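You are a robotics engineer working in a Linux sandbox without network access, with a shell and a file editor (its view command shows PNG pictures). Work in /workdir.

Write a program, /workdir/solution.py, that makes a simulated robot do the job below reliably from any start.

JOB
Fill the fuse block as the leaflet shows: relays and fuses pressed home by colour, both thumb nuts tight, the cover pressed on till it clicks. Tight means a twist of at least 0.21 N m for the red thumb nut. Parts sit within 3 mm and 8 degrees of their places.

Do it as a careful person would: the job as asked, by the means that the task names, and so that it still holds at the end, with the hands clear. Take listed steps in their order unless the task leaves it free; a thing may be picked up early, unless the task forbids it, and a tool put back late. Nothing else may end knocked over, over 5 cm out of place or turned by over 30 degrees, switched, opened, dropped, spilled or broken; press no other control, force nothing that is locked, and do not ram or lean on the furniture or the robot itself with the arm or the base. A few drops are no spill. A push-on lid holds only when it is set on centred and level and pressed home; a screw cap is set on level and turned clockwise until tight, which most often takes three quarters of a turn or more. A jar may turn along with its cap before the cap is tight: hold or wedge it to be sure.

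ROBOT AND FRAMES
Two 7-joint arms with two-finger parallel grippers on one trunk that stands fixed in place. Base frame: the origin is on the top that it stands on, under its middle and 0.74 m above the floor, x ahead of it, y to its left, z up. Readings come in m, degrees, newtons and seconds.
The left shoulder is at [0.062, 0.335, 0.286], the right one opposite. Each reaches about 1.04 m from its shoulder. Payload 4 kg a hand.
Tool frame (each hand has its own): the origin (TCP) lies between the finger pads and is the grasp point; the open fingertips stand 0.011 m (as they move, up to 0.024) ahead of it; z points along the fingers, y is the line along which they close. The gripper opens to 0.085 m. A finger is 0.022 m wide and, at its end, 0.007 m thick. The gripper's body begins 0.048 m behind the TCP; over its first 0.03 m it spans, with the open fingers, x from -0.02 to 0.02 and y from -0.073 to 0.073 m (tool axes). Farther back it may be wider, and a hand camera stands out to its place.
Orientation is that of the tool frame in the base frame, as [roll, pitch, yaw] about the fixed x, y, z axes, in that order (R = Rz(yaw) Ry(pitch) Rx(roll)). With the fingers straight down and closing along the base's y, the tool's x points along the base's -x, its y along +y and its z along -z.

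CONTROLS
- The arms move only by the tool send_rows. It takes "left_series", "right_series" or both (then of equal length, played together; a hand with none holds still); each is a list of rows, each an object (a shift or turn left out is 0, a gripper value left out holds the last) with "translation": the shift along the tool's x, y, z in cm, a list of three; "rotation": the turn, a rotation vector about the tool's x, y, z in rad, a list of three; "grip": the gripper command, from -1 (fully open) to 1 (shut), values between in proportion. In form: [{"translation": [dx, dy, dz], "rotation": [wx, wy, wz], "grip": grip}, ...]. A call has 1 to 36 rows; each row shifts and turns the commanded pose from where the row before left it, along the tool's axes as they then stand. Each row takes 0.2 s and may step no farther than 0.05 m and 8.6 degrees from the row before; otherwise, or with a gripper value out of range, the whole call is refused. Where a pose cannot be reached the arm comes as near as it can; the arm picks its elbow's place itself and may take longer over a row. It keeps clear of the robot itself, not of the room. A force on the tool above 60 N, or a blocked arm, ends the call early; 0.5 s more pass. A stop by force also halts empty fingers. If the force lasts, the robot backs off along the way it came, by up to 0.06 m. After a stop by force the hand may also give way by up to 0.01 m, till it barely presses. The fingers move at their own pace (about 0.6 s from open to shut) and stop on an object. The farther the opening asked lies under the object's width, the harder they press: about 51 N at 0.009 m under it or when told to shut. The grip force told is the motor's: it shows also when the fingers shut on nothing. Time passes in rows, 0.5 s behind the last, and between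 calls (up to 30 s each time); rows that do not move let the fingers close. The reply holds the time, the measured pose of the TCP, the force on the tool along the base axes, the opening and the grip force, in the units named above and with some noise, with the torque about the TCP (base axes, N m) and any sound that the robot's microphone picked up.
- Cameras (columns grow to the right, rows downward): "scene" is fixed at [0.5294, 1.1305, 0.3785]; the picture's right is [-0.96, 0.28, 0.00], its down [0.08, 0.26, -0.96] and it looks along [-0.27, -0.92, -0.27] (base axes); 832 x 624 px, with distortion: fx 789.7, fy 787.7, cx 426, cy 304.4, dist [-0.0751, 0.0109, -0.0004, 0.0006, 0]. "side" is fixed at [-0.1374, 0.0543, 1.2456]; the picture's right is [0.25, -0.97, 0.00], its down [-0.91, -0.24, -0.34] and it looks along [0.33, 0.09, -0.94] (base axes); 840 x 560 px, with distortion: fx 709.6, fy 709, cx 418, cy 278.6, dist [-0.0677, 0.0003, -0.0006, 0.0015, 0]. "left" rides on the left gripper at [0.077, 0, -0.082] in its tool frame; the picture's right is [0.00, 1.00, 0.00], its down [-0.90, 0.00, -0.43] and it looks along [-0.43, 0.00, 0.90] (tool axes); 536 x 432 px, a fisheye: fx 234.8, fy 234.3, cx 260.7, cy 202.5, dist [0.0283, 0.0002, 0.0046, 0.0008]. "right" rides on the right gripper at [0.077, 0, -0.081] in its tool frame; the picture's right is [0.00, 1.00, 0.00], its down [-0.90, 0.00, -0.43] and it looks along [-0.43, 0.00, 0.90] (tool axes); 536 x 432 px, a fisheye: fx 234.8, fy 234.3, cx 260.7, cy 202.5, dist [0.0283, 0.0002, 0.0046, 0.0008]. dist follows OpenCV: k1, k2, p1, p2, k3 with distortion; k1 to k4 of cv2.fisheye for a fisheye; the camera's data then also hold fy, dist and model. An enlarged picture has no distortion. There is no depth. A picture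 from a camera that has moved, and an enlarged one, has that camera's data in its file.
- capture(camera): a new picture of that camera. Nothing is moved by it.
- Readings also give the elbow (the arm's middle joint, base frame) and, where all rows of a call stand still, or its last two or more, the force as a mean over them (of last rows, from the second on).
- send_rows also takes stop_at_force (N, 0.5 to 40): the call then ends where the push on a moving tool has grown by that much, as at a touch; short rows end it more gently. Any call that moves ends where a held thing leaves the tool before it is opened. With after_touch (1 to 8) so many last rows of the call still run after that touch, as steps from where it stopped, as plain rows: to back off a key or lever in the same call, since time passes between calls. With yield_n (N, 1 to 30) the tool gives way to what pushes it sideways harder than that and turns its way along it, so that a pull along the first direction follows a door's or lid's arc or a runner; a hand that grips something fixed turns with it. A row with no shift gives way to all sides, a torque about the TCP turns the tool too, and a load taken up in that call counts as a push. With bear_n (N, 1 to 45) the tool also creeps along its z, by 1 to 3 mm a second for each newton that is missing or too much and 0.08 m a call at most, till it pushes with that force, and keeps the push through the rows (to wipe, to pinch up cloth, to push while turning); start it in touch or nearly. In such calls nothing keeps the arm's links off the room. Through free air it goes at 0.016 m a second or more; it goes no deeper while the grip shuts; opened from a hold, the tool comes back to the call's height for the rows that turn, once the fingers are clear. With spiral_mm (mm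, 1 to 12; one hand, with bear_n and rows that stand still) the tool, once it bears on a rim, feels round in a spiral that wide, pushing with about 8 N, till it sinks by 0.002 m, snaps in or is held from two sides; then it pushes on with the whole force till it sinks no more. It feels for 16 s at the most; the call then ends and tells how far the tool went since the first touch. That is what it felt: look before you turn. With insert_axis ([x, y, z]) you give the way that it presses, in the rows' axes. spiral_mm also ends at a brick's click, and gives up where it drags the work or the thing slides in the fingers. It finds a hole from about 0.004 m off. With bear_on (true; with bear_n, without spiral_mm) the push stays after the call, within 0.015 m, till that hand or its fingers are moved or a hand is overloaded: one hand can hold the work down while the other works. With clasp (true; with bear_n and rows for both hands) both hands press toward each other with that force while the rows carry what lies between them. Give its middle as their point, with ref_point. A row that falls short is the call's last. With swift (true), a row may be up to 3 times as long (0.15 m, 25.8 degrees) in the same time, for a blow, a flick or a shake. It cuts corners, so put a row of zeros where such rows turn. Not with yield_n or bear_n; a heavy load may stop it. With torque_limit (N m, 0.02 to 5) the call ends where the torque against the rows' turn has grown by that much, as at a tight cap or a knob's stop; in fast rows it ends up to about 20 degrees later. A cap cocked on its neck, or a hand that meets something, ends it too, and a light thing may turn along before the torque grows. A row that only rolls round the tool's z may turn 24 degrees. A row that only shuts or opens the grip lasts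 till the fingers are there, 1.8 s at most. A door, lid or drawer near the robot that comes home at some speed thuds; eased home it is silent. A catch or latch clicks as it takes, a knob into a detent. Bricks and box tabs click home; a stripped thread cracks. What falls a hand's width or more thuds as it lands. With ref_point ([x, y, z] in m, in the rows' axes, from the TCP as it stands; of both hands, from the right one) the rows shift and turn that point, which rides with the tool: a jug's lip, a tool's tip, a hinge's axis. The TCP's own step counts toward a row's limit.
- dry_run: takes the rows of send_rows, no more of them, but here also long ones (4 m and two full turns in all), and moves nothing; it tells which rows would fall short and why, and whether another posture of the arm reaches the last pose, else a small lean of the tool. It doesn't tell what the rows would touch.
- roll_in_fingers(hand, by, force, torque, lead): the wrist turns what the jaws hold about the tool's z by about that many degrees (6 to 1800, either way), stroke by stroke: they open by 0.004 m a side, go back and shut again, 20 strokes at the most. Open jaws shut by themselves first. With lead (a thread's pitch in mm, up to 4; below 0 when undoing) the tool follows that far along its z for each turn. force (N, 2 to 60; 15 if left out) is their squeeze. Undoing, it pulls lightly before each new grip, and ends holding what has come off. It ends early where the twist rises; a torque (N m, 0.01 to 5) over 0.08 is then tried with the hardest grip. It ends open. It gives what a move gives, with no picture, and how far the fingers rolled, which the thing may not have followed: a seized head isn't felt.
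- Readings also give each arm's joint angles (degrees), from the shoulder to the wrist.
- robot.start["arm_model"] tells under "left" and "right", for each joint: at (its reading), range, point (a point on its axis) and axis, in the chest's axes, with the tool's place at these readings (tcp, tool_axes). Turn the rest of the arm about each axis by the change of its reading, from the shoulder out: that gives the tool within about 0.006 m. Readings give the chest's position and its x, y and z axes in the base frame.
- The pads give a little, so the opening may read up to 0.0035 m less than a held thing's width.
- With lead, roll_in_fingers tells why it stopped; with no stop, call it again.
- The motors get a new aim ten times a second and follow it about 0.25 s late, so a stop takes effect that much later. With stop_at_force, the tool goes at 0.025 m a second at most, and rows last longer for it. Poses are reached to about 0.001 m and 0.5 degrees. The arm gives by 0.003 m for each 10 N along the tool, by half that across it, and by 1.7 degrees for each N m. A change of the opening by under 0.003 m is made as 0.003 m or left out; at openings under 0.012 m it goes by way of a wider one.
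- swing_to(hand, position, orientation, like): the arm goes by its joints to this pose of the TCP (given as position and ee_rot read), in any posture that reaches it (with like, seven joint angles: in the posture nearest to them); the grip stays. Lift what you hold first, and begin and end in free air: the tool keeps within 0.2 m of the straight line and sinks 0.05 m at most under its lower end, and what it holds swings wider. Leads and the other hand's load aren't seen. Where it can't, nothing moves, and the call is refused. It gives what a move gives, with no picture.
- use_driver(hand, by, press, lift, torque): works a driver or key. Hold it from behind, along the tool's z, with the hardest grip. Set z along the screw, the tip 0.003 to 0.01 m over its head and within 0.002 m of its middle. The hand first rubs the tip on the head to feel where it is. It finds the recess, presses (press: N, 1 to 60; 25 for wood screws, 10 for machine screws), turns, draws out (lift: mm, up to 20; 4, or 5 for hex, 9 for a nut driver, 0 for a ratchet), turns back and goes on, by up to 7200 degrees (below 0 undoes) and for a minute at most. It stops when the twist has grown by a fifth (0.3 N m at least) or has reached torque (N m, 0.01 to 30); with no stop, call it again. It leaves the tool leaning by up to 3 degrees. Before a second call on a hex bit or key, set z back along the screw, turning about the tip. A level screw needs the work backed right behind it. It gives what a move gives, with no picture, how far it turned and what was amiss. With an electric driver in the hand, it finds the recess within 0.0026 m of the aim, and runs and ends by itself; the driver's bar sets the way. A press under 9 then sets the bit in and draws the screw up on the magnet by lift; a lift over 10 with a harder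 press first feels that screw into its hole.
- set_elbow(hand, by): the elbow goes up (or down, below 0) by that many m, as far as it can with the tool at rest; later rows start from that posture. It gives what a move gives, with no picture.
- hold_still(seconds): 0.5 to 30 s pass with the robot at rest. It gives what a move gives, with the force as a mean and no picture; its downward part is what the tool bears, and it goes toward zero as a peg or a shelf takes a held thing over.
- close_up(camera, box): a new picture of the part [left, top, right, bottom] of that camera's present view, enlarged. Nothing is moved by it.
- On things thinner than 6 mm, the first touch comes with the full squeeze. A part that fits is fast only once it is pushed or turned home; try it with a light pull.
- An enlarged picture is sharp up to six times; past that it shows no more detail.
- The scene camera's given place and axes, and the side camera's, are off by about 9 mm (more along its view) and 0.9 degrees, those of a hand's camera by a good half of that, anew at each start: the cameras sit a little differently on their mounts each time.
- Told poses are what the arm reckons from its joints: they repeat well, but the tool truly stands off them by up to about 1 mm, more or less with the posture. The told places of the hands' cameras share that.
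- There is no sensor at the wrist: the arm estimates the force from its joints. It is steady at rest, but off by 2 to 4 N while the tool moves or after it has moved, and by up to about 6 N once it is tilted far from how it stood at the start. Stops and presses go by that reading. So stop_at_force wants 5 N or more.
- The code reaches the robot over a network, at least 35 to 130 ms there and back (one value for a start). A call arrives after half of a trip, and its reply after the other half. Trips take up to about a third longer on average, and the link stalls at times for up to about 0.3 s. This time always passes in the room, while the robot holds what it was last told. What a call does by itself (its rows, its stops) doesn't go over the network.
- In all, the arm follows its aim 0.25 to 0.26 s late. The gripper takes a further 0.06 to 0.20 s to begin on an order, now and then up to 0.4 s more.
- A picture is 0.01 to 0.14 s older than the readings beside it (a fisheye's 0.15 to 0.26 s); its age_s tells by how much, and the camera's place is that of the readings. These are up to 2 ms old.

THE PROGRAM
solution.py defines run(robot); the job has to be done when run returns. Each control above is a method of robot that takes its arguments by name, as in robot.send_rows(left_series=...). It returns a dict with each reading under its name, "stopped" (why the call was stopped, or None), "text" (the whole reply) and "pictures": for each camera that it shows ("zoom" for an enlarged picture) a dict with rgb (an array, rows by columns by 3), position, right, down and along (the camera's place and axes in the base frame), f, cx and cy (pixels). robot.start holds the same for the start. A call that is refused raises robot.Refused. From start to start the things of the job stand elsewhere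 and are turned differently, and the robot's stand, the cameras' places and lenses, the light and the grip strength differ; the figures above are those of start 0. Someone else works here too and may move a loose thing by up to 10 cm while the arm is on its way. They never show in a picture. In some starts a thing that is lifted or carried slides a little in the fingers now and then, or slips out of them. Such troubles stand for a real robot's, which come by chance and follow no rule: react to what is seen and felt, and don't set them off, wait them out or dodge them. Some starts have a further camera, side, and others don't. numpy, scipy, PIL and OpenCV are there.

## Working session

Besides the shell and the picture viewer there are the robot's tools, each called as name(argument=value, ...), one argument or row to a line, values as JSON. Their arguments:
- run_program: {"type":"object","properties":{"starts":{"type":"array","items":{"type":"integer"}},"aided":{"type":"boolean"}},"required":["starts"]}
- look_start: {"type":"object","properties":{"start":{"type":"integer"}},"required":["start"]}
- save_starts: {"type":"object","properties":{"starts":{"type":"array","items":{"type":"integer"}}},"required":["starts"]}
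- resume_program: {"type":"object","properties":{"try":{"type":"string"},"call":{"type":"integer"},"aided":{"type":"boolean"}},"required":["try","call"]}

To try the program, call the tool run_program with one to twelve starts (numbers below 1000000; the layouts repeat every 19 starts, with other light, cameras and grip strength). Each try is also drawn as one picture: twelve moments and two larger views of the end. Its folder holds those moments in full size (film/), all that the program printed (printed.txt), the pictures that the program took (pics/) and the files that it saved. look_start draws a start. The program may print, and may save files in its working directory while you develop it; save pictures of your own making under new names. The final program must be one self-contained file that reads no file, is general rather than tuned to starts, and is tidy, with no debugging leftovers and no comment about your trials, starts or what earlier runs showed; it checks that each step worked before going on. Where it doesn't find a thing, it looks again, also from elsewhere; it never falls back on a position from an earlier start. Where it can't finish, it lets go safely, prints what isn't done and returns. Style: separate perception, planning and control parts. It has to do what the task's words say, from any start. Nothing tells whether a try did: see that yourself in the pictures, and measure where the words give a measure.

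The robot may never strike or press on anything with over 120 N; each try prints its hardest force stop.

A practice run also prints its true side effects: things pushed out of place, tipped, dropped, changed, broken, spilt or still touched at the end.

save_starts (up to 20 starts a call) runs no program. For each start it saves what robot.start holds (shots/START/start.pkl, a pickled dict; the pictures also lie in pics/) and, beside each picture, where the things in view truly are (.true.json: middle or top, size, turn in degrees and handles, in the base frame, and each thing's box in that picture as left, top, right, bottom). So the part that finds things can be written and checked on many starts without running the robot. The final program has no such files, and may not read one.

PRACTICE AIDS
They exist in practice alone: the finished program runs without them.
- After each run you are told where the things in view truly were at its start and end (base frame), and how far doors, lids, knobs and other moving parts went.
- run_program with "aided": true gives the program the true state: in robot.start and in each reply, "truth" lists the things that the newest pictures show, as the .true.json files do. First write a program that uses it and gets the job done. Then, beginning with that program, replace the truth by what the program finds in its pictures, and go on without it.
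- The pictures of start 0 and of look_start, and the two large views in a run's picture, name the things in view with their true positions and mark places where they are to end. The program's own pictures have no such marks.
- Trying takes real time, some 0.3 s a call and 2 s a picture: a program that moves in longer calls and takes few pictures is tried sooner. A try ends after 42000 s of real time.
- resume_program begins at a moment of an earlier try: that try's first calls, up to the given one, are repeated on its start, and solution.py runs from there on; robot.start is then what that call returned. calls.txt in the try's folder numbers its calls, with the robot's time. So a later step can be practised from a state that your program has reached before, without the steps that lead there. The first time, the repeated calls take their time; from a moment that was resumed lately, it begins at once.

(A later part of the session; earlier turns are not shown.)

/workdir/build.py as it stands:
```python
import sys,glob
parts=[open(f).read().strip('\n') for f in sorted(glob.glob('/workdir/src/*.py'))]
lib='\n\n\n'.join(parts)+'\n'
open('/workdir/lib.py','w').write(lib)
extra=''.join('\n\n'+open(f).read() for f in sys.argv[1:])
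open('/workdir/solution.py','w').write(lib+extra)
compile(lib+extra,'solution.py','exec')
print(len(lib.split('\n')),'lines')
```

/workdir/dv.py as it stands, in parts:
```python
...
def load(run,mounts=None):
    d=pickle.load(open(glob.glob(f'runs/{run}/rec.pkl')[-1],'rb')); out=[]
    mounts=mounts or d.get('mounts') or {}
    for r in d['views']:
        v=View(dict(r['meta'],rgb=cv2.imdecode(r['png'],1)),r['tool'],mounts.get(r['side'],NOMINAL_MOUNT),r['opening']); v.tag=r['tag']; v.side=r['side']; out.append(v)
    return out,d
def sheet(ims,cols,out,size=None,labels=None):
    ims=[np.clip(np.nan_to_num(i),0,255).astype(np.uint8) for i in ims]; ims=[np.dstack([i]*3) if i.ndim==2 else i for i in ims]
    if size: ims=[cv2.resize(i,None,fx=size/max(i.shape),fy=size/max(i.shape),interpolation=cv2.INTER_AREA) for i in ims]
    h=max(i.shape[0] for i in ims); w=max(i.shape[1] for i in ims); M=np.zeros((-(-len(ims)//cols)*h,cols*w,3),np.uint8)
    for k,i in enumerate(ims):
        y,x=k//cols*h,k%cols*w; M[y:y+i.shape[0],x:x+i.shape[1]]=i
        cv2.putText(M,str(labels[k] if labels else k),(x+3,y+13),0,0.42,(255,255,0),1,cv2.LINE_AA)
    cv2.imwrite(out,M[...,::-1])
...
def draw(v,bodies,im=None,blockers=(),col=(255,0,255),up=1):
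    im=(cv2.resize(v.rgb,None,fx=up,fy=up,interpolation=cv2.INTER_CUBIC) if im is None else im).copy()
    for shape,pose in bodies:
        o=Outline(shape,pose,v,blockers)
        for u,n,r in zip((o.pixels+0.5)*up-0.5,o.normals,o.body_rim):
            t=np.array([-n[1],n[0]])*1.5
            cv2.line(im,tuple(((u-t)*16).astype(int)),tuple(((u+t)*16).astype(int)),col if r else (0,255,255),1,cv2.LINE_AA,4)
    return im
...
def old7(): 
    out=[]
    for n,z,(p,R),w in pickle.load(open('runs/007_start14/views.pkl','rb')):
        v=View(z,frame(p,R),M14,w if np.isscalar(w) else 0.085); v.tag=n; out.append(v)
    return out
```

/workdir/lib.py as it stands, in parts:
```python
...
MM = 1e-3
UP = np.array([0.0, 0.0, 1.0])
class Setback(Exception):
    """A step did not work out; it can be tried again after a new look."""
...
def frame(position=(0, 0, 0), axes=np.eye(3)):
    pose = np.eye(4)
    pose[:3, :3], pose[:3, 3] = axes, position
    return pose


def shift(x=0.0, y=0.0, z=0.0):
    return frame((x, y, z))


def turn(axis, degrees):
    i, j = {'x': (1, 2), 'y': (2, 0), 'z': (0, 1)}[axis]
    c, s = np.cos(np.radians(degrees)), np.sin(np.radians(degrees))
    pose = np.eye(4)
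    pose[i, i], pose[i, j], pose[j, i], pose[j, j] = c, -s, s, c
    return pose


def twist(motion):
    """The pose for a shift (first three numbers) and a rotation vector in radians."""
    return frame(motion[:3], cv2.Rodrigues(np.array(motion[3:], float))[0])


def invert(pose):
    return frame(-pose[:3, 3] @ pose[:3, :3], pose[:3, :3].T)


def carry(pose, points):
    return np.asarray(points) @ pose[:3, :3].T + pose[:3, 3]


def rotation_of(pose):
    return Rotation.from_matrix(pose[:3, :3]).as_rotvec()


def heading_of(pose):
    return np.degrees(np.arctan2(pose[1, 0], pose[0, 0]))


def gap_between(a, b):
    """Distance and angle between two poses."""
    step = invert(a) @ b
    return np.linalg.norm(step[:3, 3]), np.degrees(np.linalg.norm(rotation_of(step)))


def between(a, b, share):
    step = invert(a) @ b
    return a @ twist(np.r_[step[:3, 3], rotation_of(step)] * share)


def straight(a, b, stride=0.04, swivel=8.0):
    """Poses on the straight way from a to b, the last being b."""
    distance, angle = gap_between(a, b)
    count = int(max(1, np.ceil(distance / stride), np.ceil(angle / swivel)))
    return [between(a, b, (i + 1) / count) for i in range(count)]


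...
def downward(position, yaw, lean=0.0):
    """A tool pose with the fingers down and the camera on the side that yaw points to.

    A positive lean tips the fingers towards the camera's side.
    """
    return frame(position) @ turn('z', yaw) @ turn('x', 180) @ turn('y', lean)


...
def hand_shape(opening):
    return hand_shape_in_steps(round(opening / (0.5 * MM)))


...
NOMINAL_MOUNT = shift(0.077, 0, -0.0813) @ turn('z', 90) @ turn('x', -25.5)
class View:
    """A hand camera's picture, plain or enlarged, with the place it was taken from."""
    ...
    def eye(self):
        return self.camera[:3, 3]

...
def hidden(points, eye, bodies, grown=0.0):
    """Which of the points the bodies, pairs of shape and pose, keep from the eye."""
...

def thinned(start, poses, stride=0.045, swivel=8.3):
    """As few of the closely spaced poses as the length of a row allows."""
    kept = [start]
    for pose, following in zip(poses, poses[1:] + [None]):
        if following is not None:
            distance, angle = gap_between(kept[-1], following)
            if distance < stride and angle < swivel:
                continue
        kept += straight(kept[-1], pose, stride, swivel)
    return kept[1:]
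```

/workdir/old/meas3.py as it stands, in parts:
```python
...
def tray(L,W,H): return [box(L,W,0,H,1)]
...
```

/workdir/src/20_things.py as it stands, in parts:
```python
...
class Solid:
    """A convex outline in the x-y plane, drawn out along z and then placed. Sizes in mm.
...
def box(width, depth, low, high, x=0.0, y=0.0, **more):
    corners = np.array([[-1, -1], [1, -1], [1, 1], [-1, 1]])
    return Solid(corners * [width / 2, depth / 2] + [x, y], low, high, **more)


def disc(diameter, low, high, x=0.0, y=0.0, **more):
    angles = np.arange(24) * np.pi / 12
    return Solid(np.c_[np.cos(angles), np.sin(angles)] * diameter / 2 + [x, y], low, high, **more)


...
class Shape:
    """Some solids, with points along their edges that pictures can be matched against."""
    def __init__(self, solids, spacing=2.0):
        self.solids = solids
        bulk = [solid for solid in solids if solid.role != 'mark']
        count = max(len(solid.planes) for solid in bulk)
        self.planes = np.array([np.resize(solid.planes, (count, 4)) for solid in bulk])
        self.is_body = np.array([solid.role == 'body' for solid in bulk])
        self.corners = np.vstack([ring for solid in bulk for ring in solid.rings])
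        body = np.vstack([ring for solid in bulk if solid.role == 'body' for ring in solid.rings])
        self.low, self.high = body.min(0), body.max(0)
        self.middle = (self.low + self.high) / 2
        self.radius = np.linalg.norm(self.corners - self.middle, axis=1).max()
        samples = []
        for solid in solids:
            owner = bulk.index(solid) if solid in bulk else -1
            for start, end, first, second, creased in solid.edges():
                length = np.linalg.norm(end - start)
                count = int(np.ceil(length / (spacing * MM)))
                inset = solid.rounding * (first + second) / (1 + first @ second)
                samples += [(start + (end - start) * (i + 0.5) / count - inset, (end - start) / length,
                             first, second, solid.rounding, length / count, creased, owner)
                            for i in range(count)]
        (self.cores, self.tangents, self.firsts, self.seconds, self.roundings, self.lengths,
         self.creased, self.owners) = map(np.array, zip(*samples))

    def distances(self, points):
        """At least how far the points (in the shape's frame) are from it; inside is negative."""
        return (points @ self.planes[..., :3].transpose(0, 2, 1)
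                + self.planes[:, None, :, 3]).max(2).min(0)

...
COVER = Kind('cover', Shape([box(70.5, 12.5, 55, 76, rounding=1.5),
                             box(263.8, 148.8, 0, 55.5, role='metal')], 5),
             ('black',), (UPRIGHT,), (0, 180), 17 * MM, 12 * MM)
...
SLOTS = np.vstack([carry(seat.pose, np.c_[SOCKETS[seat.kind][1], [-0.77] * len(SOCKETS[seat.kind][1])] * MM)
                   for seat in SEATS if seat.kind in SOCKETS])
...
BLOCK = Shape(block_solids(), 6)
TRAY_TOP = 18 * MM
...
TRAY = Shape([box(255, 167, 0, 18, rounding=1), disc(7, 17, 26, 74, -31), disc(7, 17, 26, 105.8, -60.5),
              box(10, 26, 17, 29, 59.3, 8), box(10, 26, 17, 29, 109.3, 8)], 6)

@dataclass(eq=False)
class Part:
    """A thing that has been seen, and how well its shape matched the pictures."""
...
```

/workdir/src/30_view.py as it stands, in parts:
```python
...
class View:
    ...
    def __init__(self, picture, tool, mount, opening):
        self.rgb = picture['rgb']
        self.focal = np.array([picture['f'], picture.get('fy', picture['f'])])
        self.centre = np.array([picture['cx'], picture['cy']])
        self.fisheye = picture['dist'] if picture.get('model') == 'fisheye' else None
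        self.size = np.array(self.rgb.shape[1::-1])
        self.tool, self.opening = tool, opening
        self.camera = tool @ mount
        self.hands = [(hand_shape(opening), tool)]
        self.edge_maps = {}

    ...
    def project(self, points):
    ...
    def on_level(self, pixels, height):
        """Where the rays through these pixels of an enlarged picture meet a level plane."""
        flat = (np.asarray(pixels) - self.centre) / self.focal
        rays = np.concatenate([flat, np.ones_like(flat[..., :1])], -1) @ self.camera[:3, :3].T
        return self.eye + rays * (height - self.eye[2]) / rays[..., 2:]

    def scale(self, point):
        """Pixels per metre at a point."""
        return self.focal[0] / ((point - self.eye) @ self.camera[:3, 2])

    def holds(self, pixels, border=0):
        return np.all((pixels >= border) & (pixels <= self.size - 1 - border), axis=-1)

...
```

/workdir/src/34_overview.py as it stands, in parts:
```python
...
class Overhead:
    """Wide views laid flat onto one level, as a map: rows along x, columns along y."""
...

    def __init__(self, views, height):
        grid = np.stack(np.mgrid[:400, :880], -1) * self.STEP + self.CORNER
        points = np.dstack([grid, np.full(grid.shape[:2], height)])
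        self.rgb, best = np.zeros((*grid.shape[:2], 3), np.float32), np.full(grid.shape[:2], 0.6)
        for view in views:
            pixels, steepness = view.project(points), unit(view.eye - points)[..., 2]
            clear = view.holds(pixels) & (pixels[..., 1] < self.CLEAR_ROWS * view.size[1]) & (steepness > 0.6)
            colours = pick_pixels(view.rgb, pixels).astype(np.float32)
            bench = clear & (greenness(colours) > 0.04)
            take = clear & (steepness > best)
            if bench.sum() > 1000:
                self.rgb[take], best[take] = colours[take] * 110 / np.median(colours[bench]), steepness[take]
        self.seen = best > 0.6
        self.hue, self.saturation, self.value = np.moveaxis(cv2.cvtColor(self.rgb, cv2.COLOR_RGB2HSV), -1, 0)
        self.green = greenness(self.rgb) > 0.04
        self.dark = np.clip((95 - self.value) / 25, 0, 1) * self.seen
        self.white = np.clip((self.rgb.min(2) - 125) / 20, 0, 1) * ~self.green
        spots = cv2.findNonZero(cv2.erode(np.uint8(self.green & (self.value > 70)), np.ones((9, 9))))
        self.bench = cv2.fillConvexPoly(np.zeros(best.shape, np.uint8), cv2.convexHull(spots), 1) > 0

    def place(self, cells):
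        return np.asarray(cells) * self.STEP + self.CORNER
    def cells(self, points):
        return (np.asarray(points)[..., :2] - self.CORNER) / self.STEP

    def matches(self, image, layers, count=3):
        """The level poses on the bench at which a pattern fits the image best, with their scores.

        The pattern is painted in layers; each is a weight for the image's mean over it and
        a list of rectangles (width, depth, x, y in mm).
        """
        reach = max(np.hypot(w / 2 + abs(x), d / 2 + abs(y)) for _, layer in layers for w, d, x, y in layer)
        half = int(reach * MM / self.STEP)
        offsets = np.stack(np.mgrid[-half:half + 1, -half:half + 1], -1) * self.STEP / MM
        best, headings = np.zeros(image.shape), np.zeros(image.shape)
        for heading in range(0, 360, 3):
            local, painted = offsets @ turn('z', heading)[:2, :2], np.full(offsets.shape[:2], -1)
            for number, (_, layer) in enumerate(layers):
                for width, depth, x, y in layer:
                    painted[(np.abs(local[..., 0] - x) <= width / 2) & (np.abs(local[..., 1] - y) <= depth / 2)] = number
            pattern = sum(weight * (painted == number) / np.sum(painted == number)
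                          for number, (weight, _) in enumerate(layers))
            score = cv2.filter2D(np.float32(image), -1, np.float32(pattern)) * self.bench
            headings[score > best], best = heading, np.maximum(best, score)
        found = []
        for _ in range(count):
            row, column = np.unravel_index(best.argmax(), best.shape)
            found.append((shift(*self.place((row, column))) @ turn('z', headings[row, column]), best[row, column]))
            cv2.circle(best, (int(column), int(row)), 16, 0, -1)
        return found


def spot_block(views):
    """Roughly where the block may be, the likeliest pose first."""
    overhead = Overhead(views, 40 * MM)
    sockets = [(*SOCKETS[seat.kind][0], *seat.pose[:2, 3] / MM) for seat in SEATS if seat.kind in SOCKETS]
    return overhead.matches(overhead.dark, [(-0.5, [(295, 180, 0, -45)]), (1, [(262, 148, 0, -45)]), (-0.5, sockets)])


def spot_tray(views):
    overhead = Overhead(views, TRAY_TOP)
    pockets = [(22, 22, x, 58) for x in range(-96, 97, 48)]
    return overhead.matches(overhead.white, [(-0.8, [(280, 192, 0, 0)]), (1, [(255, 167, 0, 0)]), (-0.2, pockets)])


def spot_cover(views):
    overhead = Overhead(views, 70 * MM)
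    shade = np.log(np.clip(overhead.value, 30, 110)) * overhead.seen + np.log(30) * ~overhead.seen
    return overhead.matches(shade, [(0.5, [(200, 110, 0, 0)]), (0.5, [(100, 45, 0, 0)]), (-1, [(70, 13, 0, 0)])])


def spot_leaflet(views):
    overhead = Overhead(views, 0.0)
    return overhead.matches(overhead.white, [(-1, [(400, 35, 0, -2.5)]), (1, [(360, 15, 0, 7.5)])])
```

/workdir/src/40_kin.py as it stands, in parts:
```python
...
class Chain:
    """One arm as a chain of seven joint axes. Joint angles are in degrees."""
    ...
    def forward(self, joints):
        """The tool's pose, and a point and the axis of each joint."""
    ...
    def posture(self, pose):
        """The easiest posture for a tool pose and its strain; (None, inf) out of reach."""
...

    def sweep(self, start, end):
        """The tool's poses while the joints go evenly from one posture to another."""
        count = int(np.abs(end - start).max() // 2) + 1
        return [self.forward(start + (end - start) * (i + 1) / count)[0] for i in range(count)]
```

```bash
cd /workdir && ./py - <<'E'
from dv import *
st=pickle.load(open('shots/0/start.pkl','rb'))
print(st['arm_model']['left']['range'],st['arm_model']['right']['range'])
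V=old7()
ims=[]
W,d=load('010_start0')
for v in (W[8],W[19]): ims.append(draw(v,v.hands,up=1))
v=View(st['pictures']['right'],np.eye(4),NOMINAL_MOUNT,0.085)
for i in (36,38,40,42): ims.append(V[i].rgb); print(V[i].tag)
ims.append(st['pictures']['scene']['rgb'][100:560,280:816]); ims.append(W[11].rgb)
sheet(ims,4,'v/a.png',size=500)
E
grep -n "swing" runs/010_start0/calls.txt | head -5; sed -n 1,200p base.py | head -30
```

```text
[[-175.0, 175.0], [-126.0, 126.0], [-175.0, 175.0], [2.0, 145.0], [-175.0, 175.0], [-117.0, 117.0], [-175.0, 175.0]] [[-175.0, 175.0], [-126.0, 126.0], [-175.0, 175.0], [2.0, 145.0], [-175.0, 175.0], [-117.0, 117.0], [-175.0, 175.0]]
grip
grip
grip
grip
1:1 9.8 s swing_to
3:3 16.8 s swing_to
5:5 18.6 s swing_to
10:10 23.3 s swing_to
17:17 27.8 s swing_to
import numpy as np, cv2, pickle, time
from scipy.spatial.transform import Rotation as Rot
def rpy(r): return Rot.from_euler('xyz', r, degrees=True).as_matrix()
def to_rpy(R): return [float(v) for v in Rot.from_matrix(R).as_euler('xyz', degrees=True)]
def Rz(d): return Rot.from_euler('z', d, degrees=True).as_matrix()
def Ry(d): return Rot.from_euler('y', d, degrees=True).as_matrix()
def Rx(d): return Rot.from_euler('x', d, degrees=True).as_matrix()
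DOWN = np.diag([-1., 1., -1.])
class Ex:
    def __init__(s, robot):
        s.r = robot; s.last = robot.start; s.n=0; s.loud=False
    def pose(s, h):
        return np.array(s.last[h+'_position']), rpy(s.last[h+'_ee_rot'])
    def rows(s, p0, R0, p1, R1, step=0.04, ang=8.0, grip=None):
        rv = Rot.from_matrix(R0.T @ R1).as_rotvec()
        n = int(max(1, np.ceil(np.linalg.norm(p1-p0)/step), np.ceil(np.degrees(np.linalg.norm(rv))/ang)))
        out = []; R = R0
        for i in range(n):
            row = {'translation': [float(v) for v in R.T @ (p1-p0)/n*100], 'rotation': [float(v) for v in rv/n]}
            if grip is not None: row['grip'] = grip
            out.append(row); R = R @ Rot.from_rotvec(rv/n).as_matrix()
        return out
    def send(s, h, rows, **k):
        for i in range(0, len(rows), 36):
            s.last = s.r.send_rows(**{h+'_series': rows[i:i+36]}, **k)
            if s.last['stopped']: print('STOP', s.last['stopped']); break
        return s.last
    def go(s, h, p, R=None, step=0.04, ang=8.0, grip=None, **k):
        p0, R0 = s.pose(h)
        if R is None: R = R0
```

View /workdir/v/a.png

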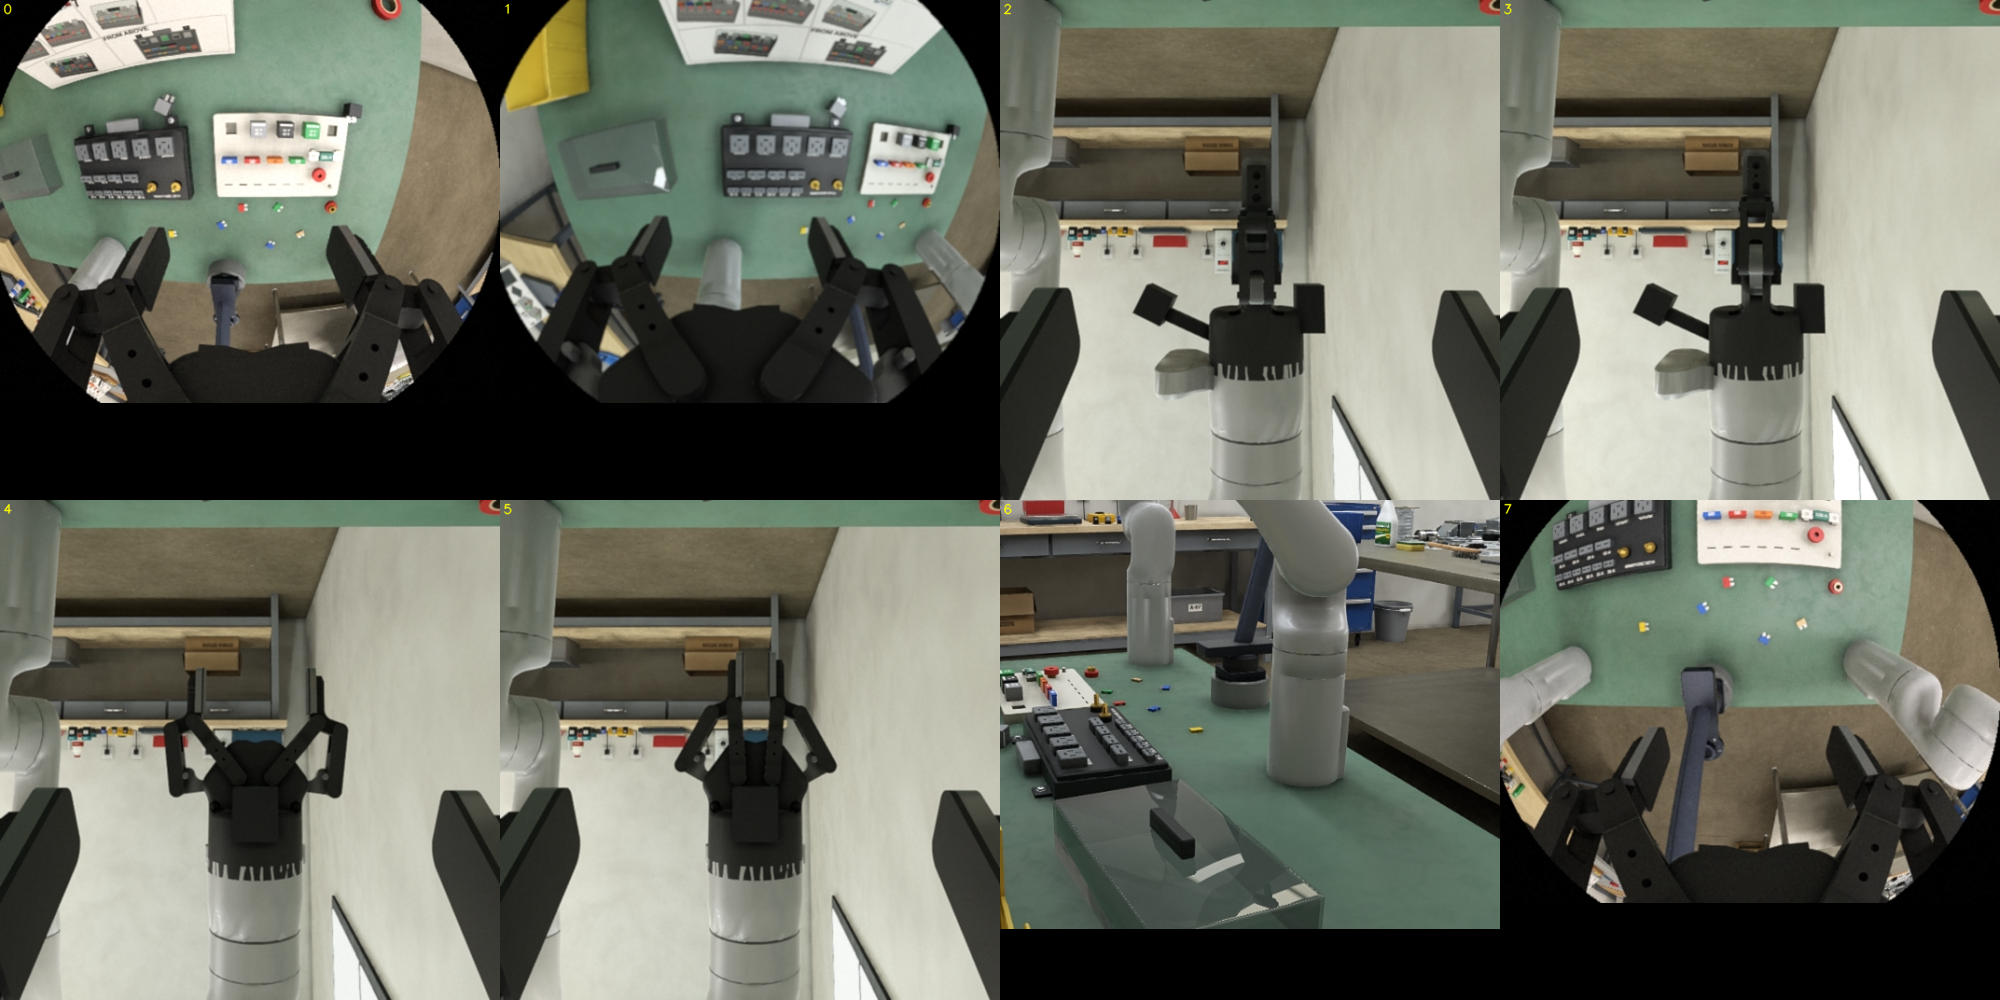

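```bash
cd /workdir && python - <<'E'
p='src/20_things.py'; s=open(p).read()
s=s.replace("""         self.creased, self.owners) = map(np.array, zip(*samples))
""","""         self.creased, self.owners) = map(np.array, zip(*samples))
        self.skeleton = np.vstack([self.corners, self.cores[self.owners >= 0]])
        self.bounds = self.corners.min(0), self.corners.max(0)
""")
s=s.replace("""@dataclass(eq=False)
class Part:""",'''# The leaflet stands like a tent behind its front edge, which runs along x.
LEAFLET = Shape([Solid([(0, 0), (260, 0), (170, 245)], -185, 185,
                       place=frame(axes=np.array([[0, 0, 1], [1, 0, 0], [0, 1, 0]])))], 10)
TRUNK = Shape([disc(104, 0, 50), box(150, 56, 45, 105, 15), box(130, 70, 100, 900, -35)], 8)
ARM_BASE = Shape([disc(98, 0, 345)], 10)


@dataclass(eq=False)
class Part:''')
open(p,'w').write(s)

p='src/30_view.py'; s=open(p).read()
s=s.replace("""        self.tool, self.opening = tool, opening
        self.camera = tool @ mount
""","""        self.tool, self.camera = tool, tool @ mount
""")
open(p,'w').write(s)

p='src/34_overview.py'; s=open(p).read()
s=s.replace("def __init__(self, views, height):","def __init__(self, views, height, known=()):")
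s=s.replace("""cv2.convexHull(spots), 1) > 0
""","""cv2.convexHull(spots), 1) > 0
        self.open = self.bench & ~self.footprints(known, 25 * MM)
""")
s=s.replace("""    def matches(self""","""    def footprints(self, bodies, margin):
        covered = np.zeros(self.seen.shape, np.uint8)
        for shape, pose in bodies:
            outline = cv2.convexHull(np.int32(self.cells(carry(pose, shape.corners))[:, ::-1]))
            cv2.fillConvexPoly(covered, outline, 1)
        return cv2.distanceTransform(1 - covered, cv2.DIST_L2, 3) * self.STEP <= margin

    def matches(self""")
s=s.replace("np.float32(pattern)) * self.bench","np.float32(pattern)) * self.open")
s=s.replace("The level poses on the bench at which","The level poses on the open bench at which")
s=s.replace("def spot_tray(views):\n    overhead = Overhead(views, TRAY_TOP)","def spot_tray(views, known):\n    overhead = Overhead(views, TRAY_TOP, known)")
s=s.replace("def spot_cover(views):\n    overhead = Overhead(views, 70 * MM)","def spot_cover(views, known):\n    overhead = Overhead(views, 70 * MM, known)")
s=s.replace("def spot_leaflet(views):\n    overhead = Overhead(views, 0.0)","def spot_leaflet(views, known):\n    overhead = Overhead(views, 0.0, known)")
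s+='''

def spot_clutter(views, known):
    """Bodies for the large, brightly coloured things that have no part in the job."""
    overhead = Overhead(views, 60 * MM, known)
    coloured = np.uint8((overhead.saturation > 0.6) & (overhead.value > 70) & ~overhead.green)
    bodies = []
    for outline in cv2.findContours(coloured, cv2.RETR_EXTERNAL, cv2.CHAIN_APPROX_SIMPLE)[0]:
        centre, size, angle = cv2.minAreaRect(np.ascontiguousarray(outline[:, 0, ::-1]))
        width, depth = np.array(size) * overhead.STEP / MM
        if cv2.contourArea(outline) * overhead.STEP ** 2 > (42 * MM) ** 2 and min(width, depth) > 42:
            shape = Shape([box(width + 10, depth + 10, 0, min(max(width, depth), 140))], 10)
            bodies.append((shape, shift(*overhead.place(centre)) @ turn('z', angle)))
    return bodies
'''
open(p,'w').write(s)
p='src/60_control.py'; s=open(p).read()
s=s[:s.index("\n\ndef thinned")]
open(p,'w').write(s)
E
cat > src/36_slots.py <<'E'
# ======================================================================================
# Perception: the block's slots, which tell where it is and how each camera sits
# ======================================================================================

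SLOT_LEVEL = 46 * MM


def find_slots(view):
    """The pixels of small dark spots on an even ground."""
    per_mm = view.scale(view.on_level(view.size / 2, SLOT_LEVEL)) * MM
    grey = cv2.GaussianBlur(view.rgb.mean(2, dtype=np.float32), (0, 0), 0.7)
    span = int(4.5 * per_mm) | 1
    wide, narrow = (cv2.getStructuringElement(cv2.MORPH_ELLIPSE, (n, n)) for n in (span, span // 2 | 1))
    darkness = 1 - grey / np.maximum(cv2.morphologyEx(grey, cv2.MORPH_CLOSE, wide), 1)
    count, labels, boxes, _ = cv2.connectedComponentsWithStats(np.uint8(darkness > 0.3))
    found = []
    for label in range(1, count):
        left, top, width, height, area = boxes[label]
        if not 3 < area / per_mm ** 2 < 45 or not view.holds(np.array([[left, top], [left + width, top + height]]), span).all():
            continue
        window = np.s_[top - span:top + height + span, left - span:left + width + span]
        spot = np.uint8(labels[window] == label)
        ground = grey[window][cv2.dilate(spot, wide) > cv2.dilate(spot, narrow)]
        if len(ground) and np.percentile(ground, 10) > 0.7 * np.median(ground) > 35:
            moments = cv2.moments(spot * (darkness[window] - 0.25))
            found.append([moments['m10'] / moments['m00'] + left - span, moments['m01'] / moments['m00'] + top - span])
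    return np.reshape(found, (-1, 2))


def match_slots(view, block, reach, swivel=0):
    """Pair the slots in a view with the block's: their numbers in SLOTS and their pixels.

    The block may be off by that reach and by that many degrees.
    """
    pixels = find_slots(view)
    best = np.zeros(0, int), np.zeros((0, 2))
    if not len(pixels):
        return best
    seen = carry(invert(block), np.array([view.on_level(pixels, height) for height in SLOTS[:, 2]]))[..., :2]
    centre = SLOTS.mean(0)
    for angle, zoom in itertools.product(np.arange(-swivel, swivel + 1), (1, 0.975, 1.025)[:3 if swivel else 1]):
        offsets = seen - (zoom * carry(turn('z', angle), SLOTS - centre) + centre)[:, None, :2]
        slots, spots = np.nonzero(np.linalg.norm(offsets, axis=2) < reach)
        if len(slots):
            offsets = offsets[slots, spots]
            group = max(cKDTree(offsets).query_ball_point(offsets, 2 * MM), key=len)
            if len(group) > len(best[0]):
                best = slots[group], pixels[spots[group]]
    return best


def calibrate(sightings, block):
    """A camera's mount and the block's pose, from that camera's views with their matched slots."""
    spread = np.r_[[6 * MM] * 3, np.radians([0.7] * 3), [30 * MM] * 2, np.radians(10)]

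    def poses(guess):
        motion = guess * spread
        return NOMINAL_MOUNT @ twist(motion[:6]), block @ twist([*motion[6:8], 0, 0, 0, motion[8]])

    def misfits(guess):
        mount, pose = poses(guess)
        errors = [guess]
        for view, slots, pixels in sightings:
            view.camera, points = view.tool @ mount, carry(pose, SLOTS[slots])
            errors.append((view.project(points) - pixels).ravel() / view.scale(points.mean(0)) / (0.4 * MM))
        return np.concatenate(errors)

    guess = least_squares(misfits, np.zeros(9), loss='soft_l1').x
    return *poses(guess), np.median(np.abs(misfits(guess))) * 0.4 * MM


def local_block(view, block, near):
    """The block's pose as the slots near a point give it in this view, or None."""
    slots, pixels = match_slots(view, block, 3 * MM)
    if len(slots) < 2:
        return None
    points = carry(block, SLOTS[slots])
    offsets = np.array([view.on_level(pixel, point[2]) for pixel, point in zip(pixels, points)]) - points
    weights = 1 / (np.linalg.norm(points - near, axis=1) + 20 * MM) ** 2
    return frame(np.average(offsets, 0, weights)) @ block
E
cat > src/39_scene.py <<'E'
@dataclass
class Scene:
    """What is known to be where."""
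    fixtures: list                                  # the robot's own feet, the leaflet and clutter
    block: np.ndarray = None
    tray: np.ndarray = None
    loose: list = field(default_factory=list)       # the cover too
    fitted: dict = field(default_factory=dict)      # parts by their seats
    bench: Overhead = None

    def bodies(self, without=None):
        large = [(shape, pose) for shape, pose in ((BLOCK, self.block), (TRAY, self.tray)) if pose is not None]
        return self.fixtures + large + [part.body for part in (*self.loose, *self.fitted.values())
                                        if part is not without]
E
cat > src/42_route.py <<'E'
# ======================================================================================
# Planning: room to move, routes and places to look from
# ======================================================================================

def room(moving, bodies, enough=0.03):
    """The least distance from some bodies to others, but no more than enough."""
    least = enough
    for pair in itertools.product(moving, bodies):
        (first, first_pose), (second, second_pose) = pair
        apart = np.linalg.norm(carry(first_pose, first.middle) - carry(second_pose, second.middle))
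        if apart > first.radius + second.radius + least:
            continue
        for (shape, pose), (other, other_pose) in (pair, pair[::-1]):
            points = carry(invert(other_pose) @ pose, shape.skeleton)
            near = np.all((points > other.bounds[0] - least) & (points < other.bounds[1] + least), 1)
            if near.any():
                least = min(least, other.distances(points[near]).min())
    return least


def lowest(bodies):
    return min(carry(pose, shape.corners)[:, 2].min() for shape, pose in bodies)


def tipped(heading, lean):
    """The turn that tips fingers which point down towards a heading."""
    return turn('z', heading) @ turn('y', -lean) @ turn('z', -heading)


@dataclass
class Stance:
    """A tool pose with the posture that one arm takes for it."""
    arm: 'Arm'
    pose: np.ndarray
    joints: np.ndarray
    strain: float

    @property
    def travel(self):
        return np.abs(self.joints - self.arm.joints).max()


def stance(arm, pose):
    joints, strain = arm.chain.posture(pose)
    return None if joints is None else Stance(arm, pose, joints, strain)


def arms_apart(first, first_joints, second, second_joints):
    """The least distance between the middle lines of two arms, up to their wrists."""
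    a, b = first.chain.spine(first_joints), second.chain.spine(second_joints)
    return np.linalg.norm(a[:, None] - b, axis=2).min()


class Router:
    """Finds ways for one arm between the things, and places from which it sees them."""
    MARGIN = 22 * MM

    def __init__(self, scene):
        self.scene = scene

    def room_at(self, arm, pose, joints, heed_partner=True):
        bodies, partner = self.scene.bodies(), arm.partner
        least = lowest(arm.bodies(pose))
        if heed_partner:
            bodies = bodies + partner.bodies(partner.pose)
            least = min(least, arms_apart(arm, joints, partner, partner.joints) - 0.1)
        return min(least, room(arm.bodies(pose), bodies))

    def route(self, goal):
        """The stances through which an arm swings to its goal, or None."""
        arm = goal.arm
        start = Stance(arm, arm.pose, arm.joints, 0)
        margin = min(self.MARGIN, *(0.7 * self.room_at(arm, end.pose, end.joints) for end in (start, goal)))
        if self.room_at(arm, goal.pose, goal.joints) < 2 * MM:
            return None

        def raised(end, height):
            return stance(arm, shift(z=max(height - end.pose[2, 3], 0.03)) @ end.pose)

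        def detours():
            yield []
            halfway = between(start.pose, goal.pose, 0.5)
            for height in (0.22, 0.34):
                yield [raised(Stance(arm, halfway, None, 0), height)]
                yield [raised(start, height)]
                yield [raised(goal, height)]
                yield [raised(start, height), raised(goal, height)]
            above = stance(arm, downward([0.4, 0.3 * arm.outward, 0.36], heading_of(goal.pose)))
            yield [above]
            yield [raised(start, 0.34), above, raised(goal, 0.34)]

        for detour in detours():
            stops = [start, *detour, goal]
            if all(stops) and all(self.room_at(arm, arm.chain.forward(joints)[0], joints) >= margin
                                  for a, b in zip(stops, stops[1:]) for joints in steps(a.joints, b.joints, 3)):
                return [leg for a, b in zip(stops, stops[1:]) for leg in self.legs(a, b)]
        return None

    @staticmethod
    def legs(start, end):
        """Split a swing until the tool stays near the straight line in each piece."""
        chain = end.arm.chain
        joints = (start.joints + end.joints) / 2
        middle = Stance(end.arm, chain.forward(joints)[0], joints, 0)
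        ends = np.array([start.pose[:3, 3], end.pose[:3, 3]])
        if np.linalg.norm(middle.pose[:3, 3] - ends.mean(0)) < 0.12 and middle.pose[2, 3] > ends[:, 2].min() - 0.03:
            return [end]
        return Router.legs(start, middle) + Router.legs(middle, end)

    def viewpoints(self, arms, target, distance, cost=lambda pose, sight: 0.0):
        """Stances from which a camera sees the target from that far, the handiest first."""
        options = []
        for arm, yaw, lean, slant in itertools.product(arms, range(0, 360, 30), (0, 18, -18, 36), (20, 0)):
            away = target - arm.chain.shoulder
            pose = tipped(np.degrees(np.arctan2(away[1], away[0])), lean) @ downward((0, 0, 0), yaw)
            sight = (pose @ turn('y', -slant))[:3, 2]
            pose[:3, 3] = target - distance * sight - carry(pose, NOMINAL_MOUNT[:3, 3])
            option = stance(arm, pose)
            if option:
                total = option.strain + option.travel / 40 + 8 * (1 + sight[2]) + cost(pose, sight)
                options.append((total, len(options), option))
        for _, _, option in sorted(options):
            eye = carry(option.pose, NOMINAL_MOUNT[:3, 3])
            if (self.room_at(option.arm, option.pose, option.joints, False) >= self.MARGIN
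                    and not hidden(target[None] + 0.02 * UP, eye, self.scene.fixtures).any()):
                yield option


def steps(start, end, stride):
    """Evenly spaced postures after start, up to end."""
    return np.linspace(start, end, int(np.abs(end - start).max() // stride) + 2)[1:]
E
python - <<'E'
p='/workdir/src/40_kin.py'; s=open(p).read()
s=s[:s.index("    def sweep(self")]+'''    def spine(self, joints):
        """Points along the arm from its shoulder to its gripper."""
        tool, points, _ = self.forward(joints)
        corners = [*points[1::2], carry(tool, [0, 0, -0.14])]
        return np.vstack([np.linspace(a, b, 9) for a, b in zip(corners, corners[1:])])
'''
open(p,'w').write(s)
E
cat > src/60_control.py <<'E'
# ======================================================================================
# Control: one arm with its gripper and camera
# ======================================================================================

class Link:
    """The robot and its newest readings."""

    def __init__(self, robot):
        self.robot = robot
        self.reading = robot.start

    def act(self, control, **arguments):
        try:
            self.reading = getattr(self.robot, control)(**arguments)
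        except self.robot.Refused as refusal:
            raise Setback(f'{control} was refused: {refusal}') from None
        return self.reading


class Arm:
    """One arm. It keeps track of the pose that it was last told, from which rows count."""
    WIDE_OPEN = 0.085

    def __init__(self, link, side):
        start = link.robot.start
        chest = frame(start['chest position'], np.array(start['chest axes']).T)
        self.link, self.side, self.partner = link, side, None
        self.outward = 1 if side == 'left' else -1
        self.chain = Chain(start['arm_model'][side], chest)
        self.aim = self.pose
        self.mount = NOMINAL_MOUNT
        self.load = None        # the part in the fingers, with its pose in the tool's frame

    def read(self, name):
        return self.link.reading[f'{self.side}_{name}']

    @property
    def pose(self):
        axes = Rotation.from_euler('xyz', self.read('ee_rot'), degrees=True).as_matrix()
        return frame(self.read('position'), axes)

    @property
    def joints(self):
        return np.array(self.read('joint angles'))

    @property
    def opening(self):
        return self.read('opening')

    def bodies(self, pose):
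        """The hand and what it holds, with the tool at a pose."""
        held = [(self.load.kind.shape, pose @ self.load.pose)] if self.load else []
        return [(hand_shape(self.opening), pose), *held]

    def rows_for(self, poses):
        moves = [invert(a) @ b for a, b in zip([self.aim] + poses, poses)]
        return [{'translation': (move[:3, 3] * 100).tolist(),
                 'rotation': rotation_of(move).tolist()} for move in moves]

    def follow(self, poses, opening=None, **options):
        """Send the tool through the poses; returns why it was stopped, or None."""
        for first in range(0, len(poses), 36):
            batch = poses[first:first + 36]
            rows = self.rows_for(batch)
            if opening is not None:
                rows[0]['grip'] = float(np.clip(1 - 2 * opening / self.WIDE_OPEN, -1, 1))
            stopped = self.link.act('send_rows', **{f'{self.side}_series': rows}, **options)['stopped']
            distance, angle = gap_between(batch[-1], self.pose)
            astray = stopped or 'bear_n' in options or distance > 4 * MM or angle > 2
            self.aim = self.pose if astray else batch[-1]
            if stopped:
                return stopped
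        return None

    def slide(self, goal, stride=0.04, rest=0, **options):
        return self.follow(straight(self.aim, goal, stride) + [goal] * rest, **options)

    def grip(self, opening):
        self.follow([self.aim], opening)

    def settle(self):
        """Stand still until a picture no longer lags behind the readings."""
        self.follow([self.aim] * 2)

    def swing(self, goal):
        angles = Rotation.from_matrix(goal.pose[:3, :3]).as_euler('xyz', degrees=True)
        stopped = self.link.act('swing_to', hand=self.side, position=goal.pose[:3, 3].tolist(),
                                orientation=angles.tolist(), like=goal.joints.tolist())['stopped']
        self.aim = self.pose if stopped else goal.pose
        if stopped:
            raise Setback(f'the {self.side} arm was stopped: {stopped}')

    def view_of(self, picture):
        view = View(picture, self.pose, self.mount, self.opening)
        view.hands.append((hand_shape(self.partner.opening), self.partner.pose))
        return view

    def wide_view(self):
        return self.view_of(self.link.robot.capture(camera=self.side)['pictures'][self.side])

    def close_view(self, target, width):
        """An enlarged picture, about that wide at the target."""
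        whole = self.view_of(self.link.robot.start['pictures'][self.side])
        half = max(whole.focal[0] * np.arctan(width / 2 / np.linalg.norm(target - whole.eye)), 24)
        middle = np.clip(whole.project(target), half, whole.size - 1 - half)
        window = np.r_[middle - half, middle + half].round().astype(int).tolist()
        return self.view_of(self.link.robot.close_up(camera=self.side, box=window)['pictures']['zoom'])
E
cat > src/70_survey.py <<'E'
# ======================================================================================
# Control: moving about and looking
# ======================================================================================

class Mover:
    """Takes the arms to their stances, and the idle one out of the way."""

    def __init__(self, arms, scene):
        self.arms, self.router = arms, Router(scene)

    @staticmethod
    def home(arm):
        return stance(arm, downward([0.3, 0.66 * arm.outward, 0.36], 30 * arm.outward))

    def go(self, goal):
        arm, partner = goal.arm, goal.arm.partner
        if gap_between(arm.aim, goal.pose) < (0.1 * MM, 0) and goal.travel < 5:
            return
        route = self.router.route(goal)
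        if route is None or len(route) > 2:
            self.park(partner)
            route = self.router.route(goal)
        if route is None:
            raise Setback(f'the {arm.side} arm finds no free way')
        for leg in route:
            arm.swing(leg)

    def park(self, arm):
        home = self.home(arm)
        if home.travel > 10:
            for leg in self.router.route(home) or []:
                arm.swing(leg)

    def look(self, target, distance, width, arms=None, **wishes):
        """A close view of the target by one of the arms whose hands are empty."""
        arms = arms or [arm for arm in self.arms if not arm.load]
        for option in itertools.islice(self.router.viewpoints(arms, target, distance, **wishes), 4):
            try:
                self.go(option)
            except Setback:
                continue
            option.arm.settle()
            return option.arm.close_view(target, width)
        raise Setback(f'no camera gets a view of {np.round(target, 2)}')
E
cat > dev/rec.py <<'E'
import pickle as _pk
_REC=[]; TAG=['']
_view_of=Arm.view_of
def _rec_view_of(self,pic):
    v=_view_of(self,pic)
    if pic is not self.link.robot.start['pictures'][self.side]:
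        meta={k:x for k,x in pic.items() if k!='rgb'}
        v.number=len(_REC)
        _REC.append(dict(tag=TAG[0],meta=meta,png=cv2.imencode('.png',pic['rgb'])[1],tool=self.pose,opening=self.opening,side=self.side,joints=self.joints,t=self.link.reading['t'],
            partner=(self.partner.opening,self.partner.pose),load=None if self.load is None else (self.load.kind.name,self.load.colour,self.load.pose)))
    return v
Arm.view_of=_rec_view_of
def save_rec(**more): _pk.dump(dict(views=_REC,**more),open('rec.pkl','wb'))
E
cat > dev/t_data.py <<'E'
def other_roll(views):
    def cost(pose, sight):
        return sum(12*max(0,1-gap_between(pose,v.tool)[1]/80) for v in views)
    return cost
def run(robot):
    link=Link(robot); L=Arm(link,'left'); R=Arm(link,'right'); L.partner,R.partner=R,L
    scene=Scene([(TRUNK,np.eye(4))]+[(ARM_BASE,shift(*a.chain.shoulder[:2])) for a in (L,R)])
    mover=Mover([L,R],scene); out={}
    try:
        for a in (R,L): a.swing(stance(a,downward([0.36,0.6*a.outward,0.42],0)))
        W=[]; TAG[0]='wide'
        for a in (R,L):
            for y in (0.6,0.36,0.12):
                mover.go(stance(a,downward([0.35,y*a.outward,0.42],0))); a.settle(); v=a.wide_view(); v.arm=a; W.append(v)
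        B=spot_block(W); print('block',[(p[:2,3].round(3),round(s,2)) for p,s in B]); scene.block=B[0][0]
        scene.tray=spot_tray(W,scene.bodies())[0][0]
        leaf=spot_leaflet(W,scene.bodies())[0][0]; scene.fixtures.append((LEAFLET,leaf))
        cov=spot_cover(W,scene.bodies())[0][0]; scene.loose.append(Part(COVER,'black',cov))
        scene.fixtures+=spot_clutter(W,scene.bodies())
        out.update(tray=scene.tray,leaf=leaf,cover=cov,mounts={},blocks={})
        for a in (L,R):
            S=[]; TAG[0]='cal'
            for k in range(4):
                v=mover.look(carry(scene.block,[0,-0.045,0.045]),0.22,0.27,[a],cost=other_roll([s[0] for s in S]))
                i,px=match_slots(v,scene.block,0.03,7)
                if len(i)>=12:
                    S.append((v,i,px)); a.mount,blk,err=calibrate(S,scene.block)
                    m=invert(NOMINAL_MOUNT)@a.mount
                    print(a.side,'t %.0f'%link.reading['t'],len(i),'err %.2f'%(err/MM),(m[:3,3]/MM).round(1),np.degrees(rotation_of(m)).round(2),(blk[:2,3]/MM).round(1),'%.2f'%heading_of(blk))
                else: print(a.side,'few',len(i))
            scene.block=blk; out['mounts'][a.side]=a.mount; out['blocks'][a.side]=blk
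            mover.park(a)
        TAG[0]='leaf'; mover.look(carry(leaf,[0.085,0.03,0.04]),0.25,0.2)
        TAG[0]='cover'; mover.look(carry(cov,[0,0,0.06]),0.3,0.36)
        TAG[0]='tray'; mover.look(carry(scene.tray,[0,0,0.02]),0.3,0.33)
        o=Overhead(W,0); mid=(scene.block[:2,3]+scene.tray[:2,3])/2
        TAG[0]='tile'
        for j,dy in enumerate((-0.38,-0.19,0,0.19,0.38)):
            for x in (0.05,0.24,0.43,0.62)[::1 if j%2 else -1]:
                y=mid[1]+dy
                if x>0.6 and dy>0: continue
                try: mover.look(np.array([x,y,0.01]),0.35,0.26)
                except Setback as e: print(e)
        print('t',link.reading['t'])
    finally:
        save_rec(**out)
E
python build.py dev/rec.py dev/t_data.py && ./py - <<'E'
from dv import *
V,d=load('010_start0')
W=[v for v in V if v.tag=='wide' and v.tool[0,3]>0.3]
B=spot_block(W)[0][0]
import time
for i in (9,20,21,22,23,25):
    t=time.time(); print(i,len(find_slots(V[i])),len(match_slots(V[i],B,0.03,7)[0]),time.time()-t)
class Rb: start=pickle.load(open('shots/0/start.pkl','rb'))
link=Link(Rb); L=Arm(link,'left'); R=Arm(link,'right'); L.partner,R.partner=R,L
scene=Scene([(TRUNK,np.eye(4))]+[(ARM_BASE,shift(*a.chain.shoulder[:2])) for a in (L,R)]); scene.block=B
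ro=Router(scene)
t=time.time(); o=next(ro.viewpoints([L],np.array([0.3,0.2,0.04]),0.22)); print(o.joints,o.strain,time.time()-t)
t=time.time(); print([s.joints for s in ro.route(o)],time.time()-t, Mover.home(L).joints, Mover.home(R).joints)
print(len(hand_shape(0.085).skeleton))
E
```

```text
1152 lines
9 22 4 0.033158302307128906
20 10 7 0.024350404739379883
21 6 0 0.018265962600708008
22 50 40 0.04854536056518555
23 23 1 0.025543928146362305
25 17 4 0.025510787963867188
[ 23.89  33.03   0.01  94.91   1.49  70.01 155.42] 0.0009686802307755494 0.06964397430419922
[array([ 23.89,  33.03,   0.01,  94.91,   1.49,  70.01, 155.42])] 0.011364936828613281 [-54.09  13.05   0.04  81.75  -0.01  85.2   24.15] [-54.13  13.     0.07  81.8   -0.02  85.2   24.18]
3048
```

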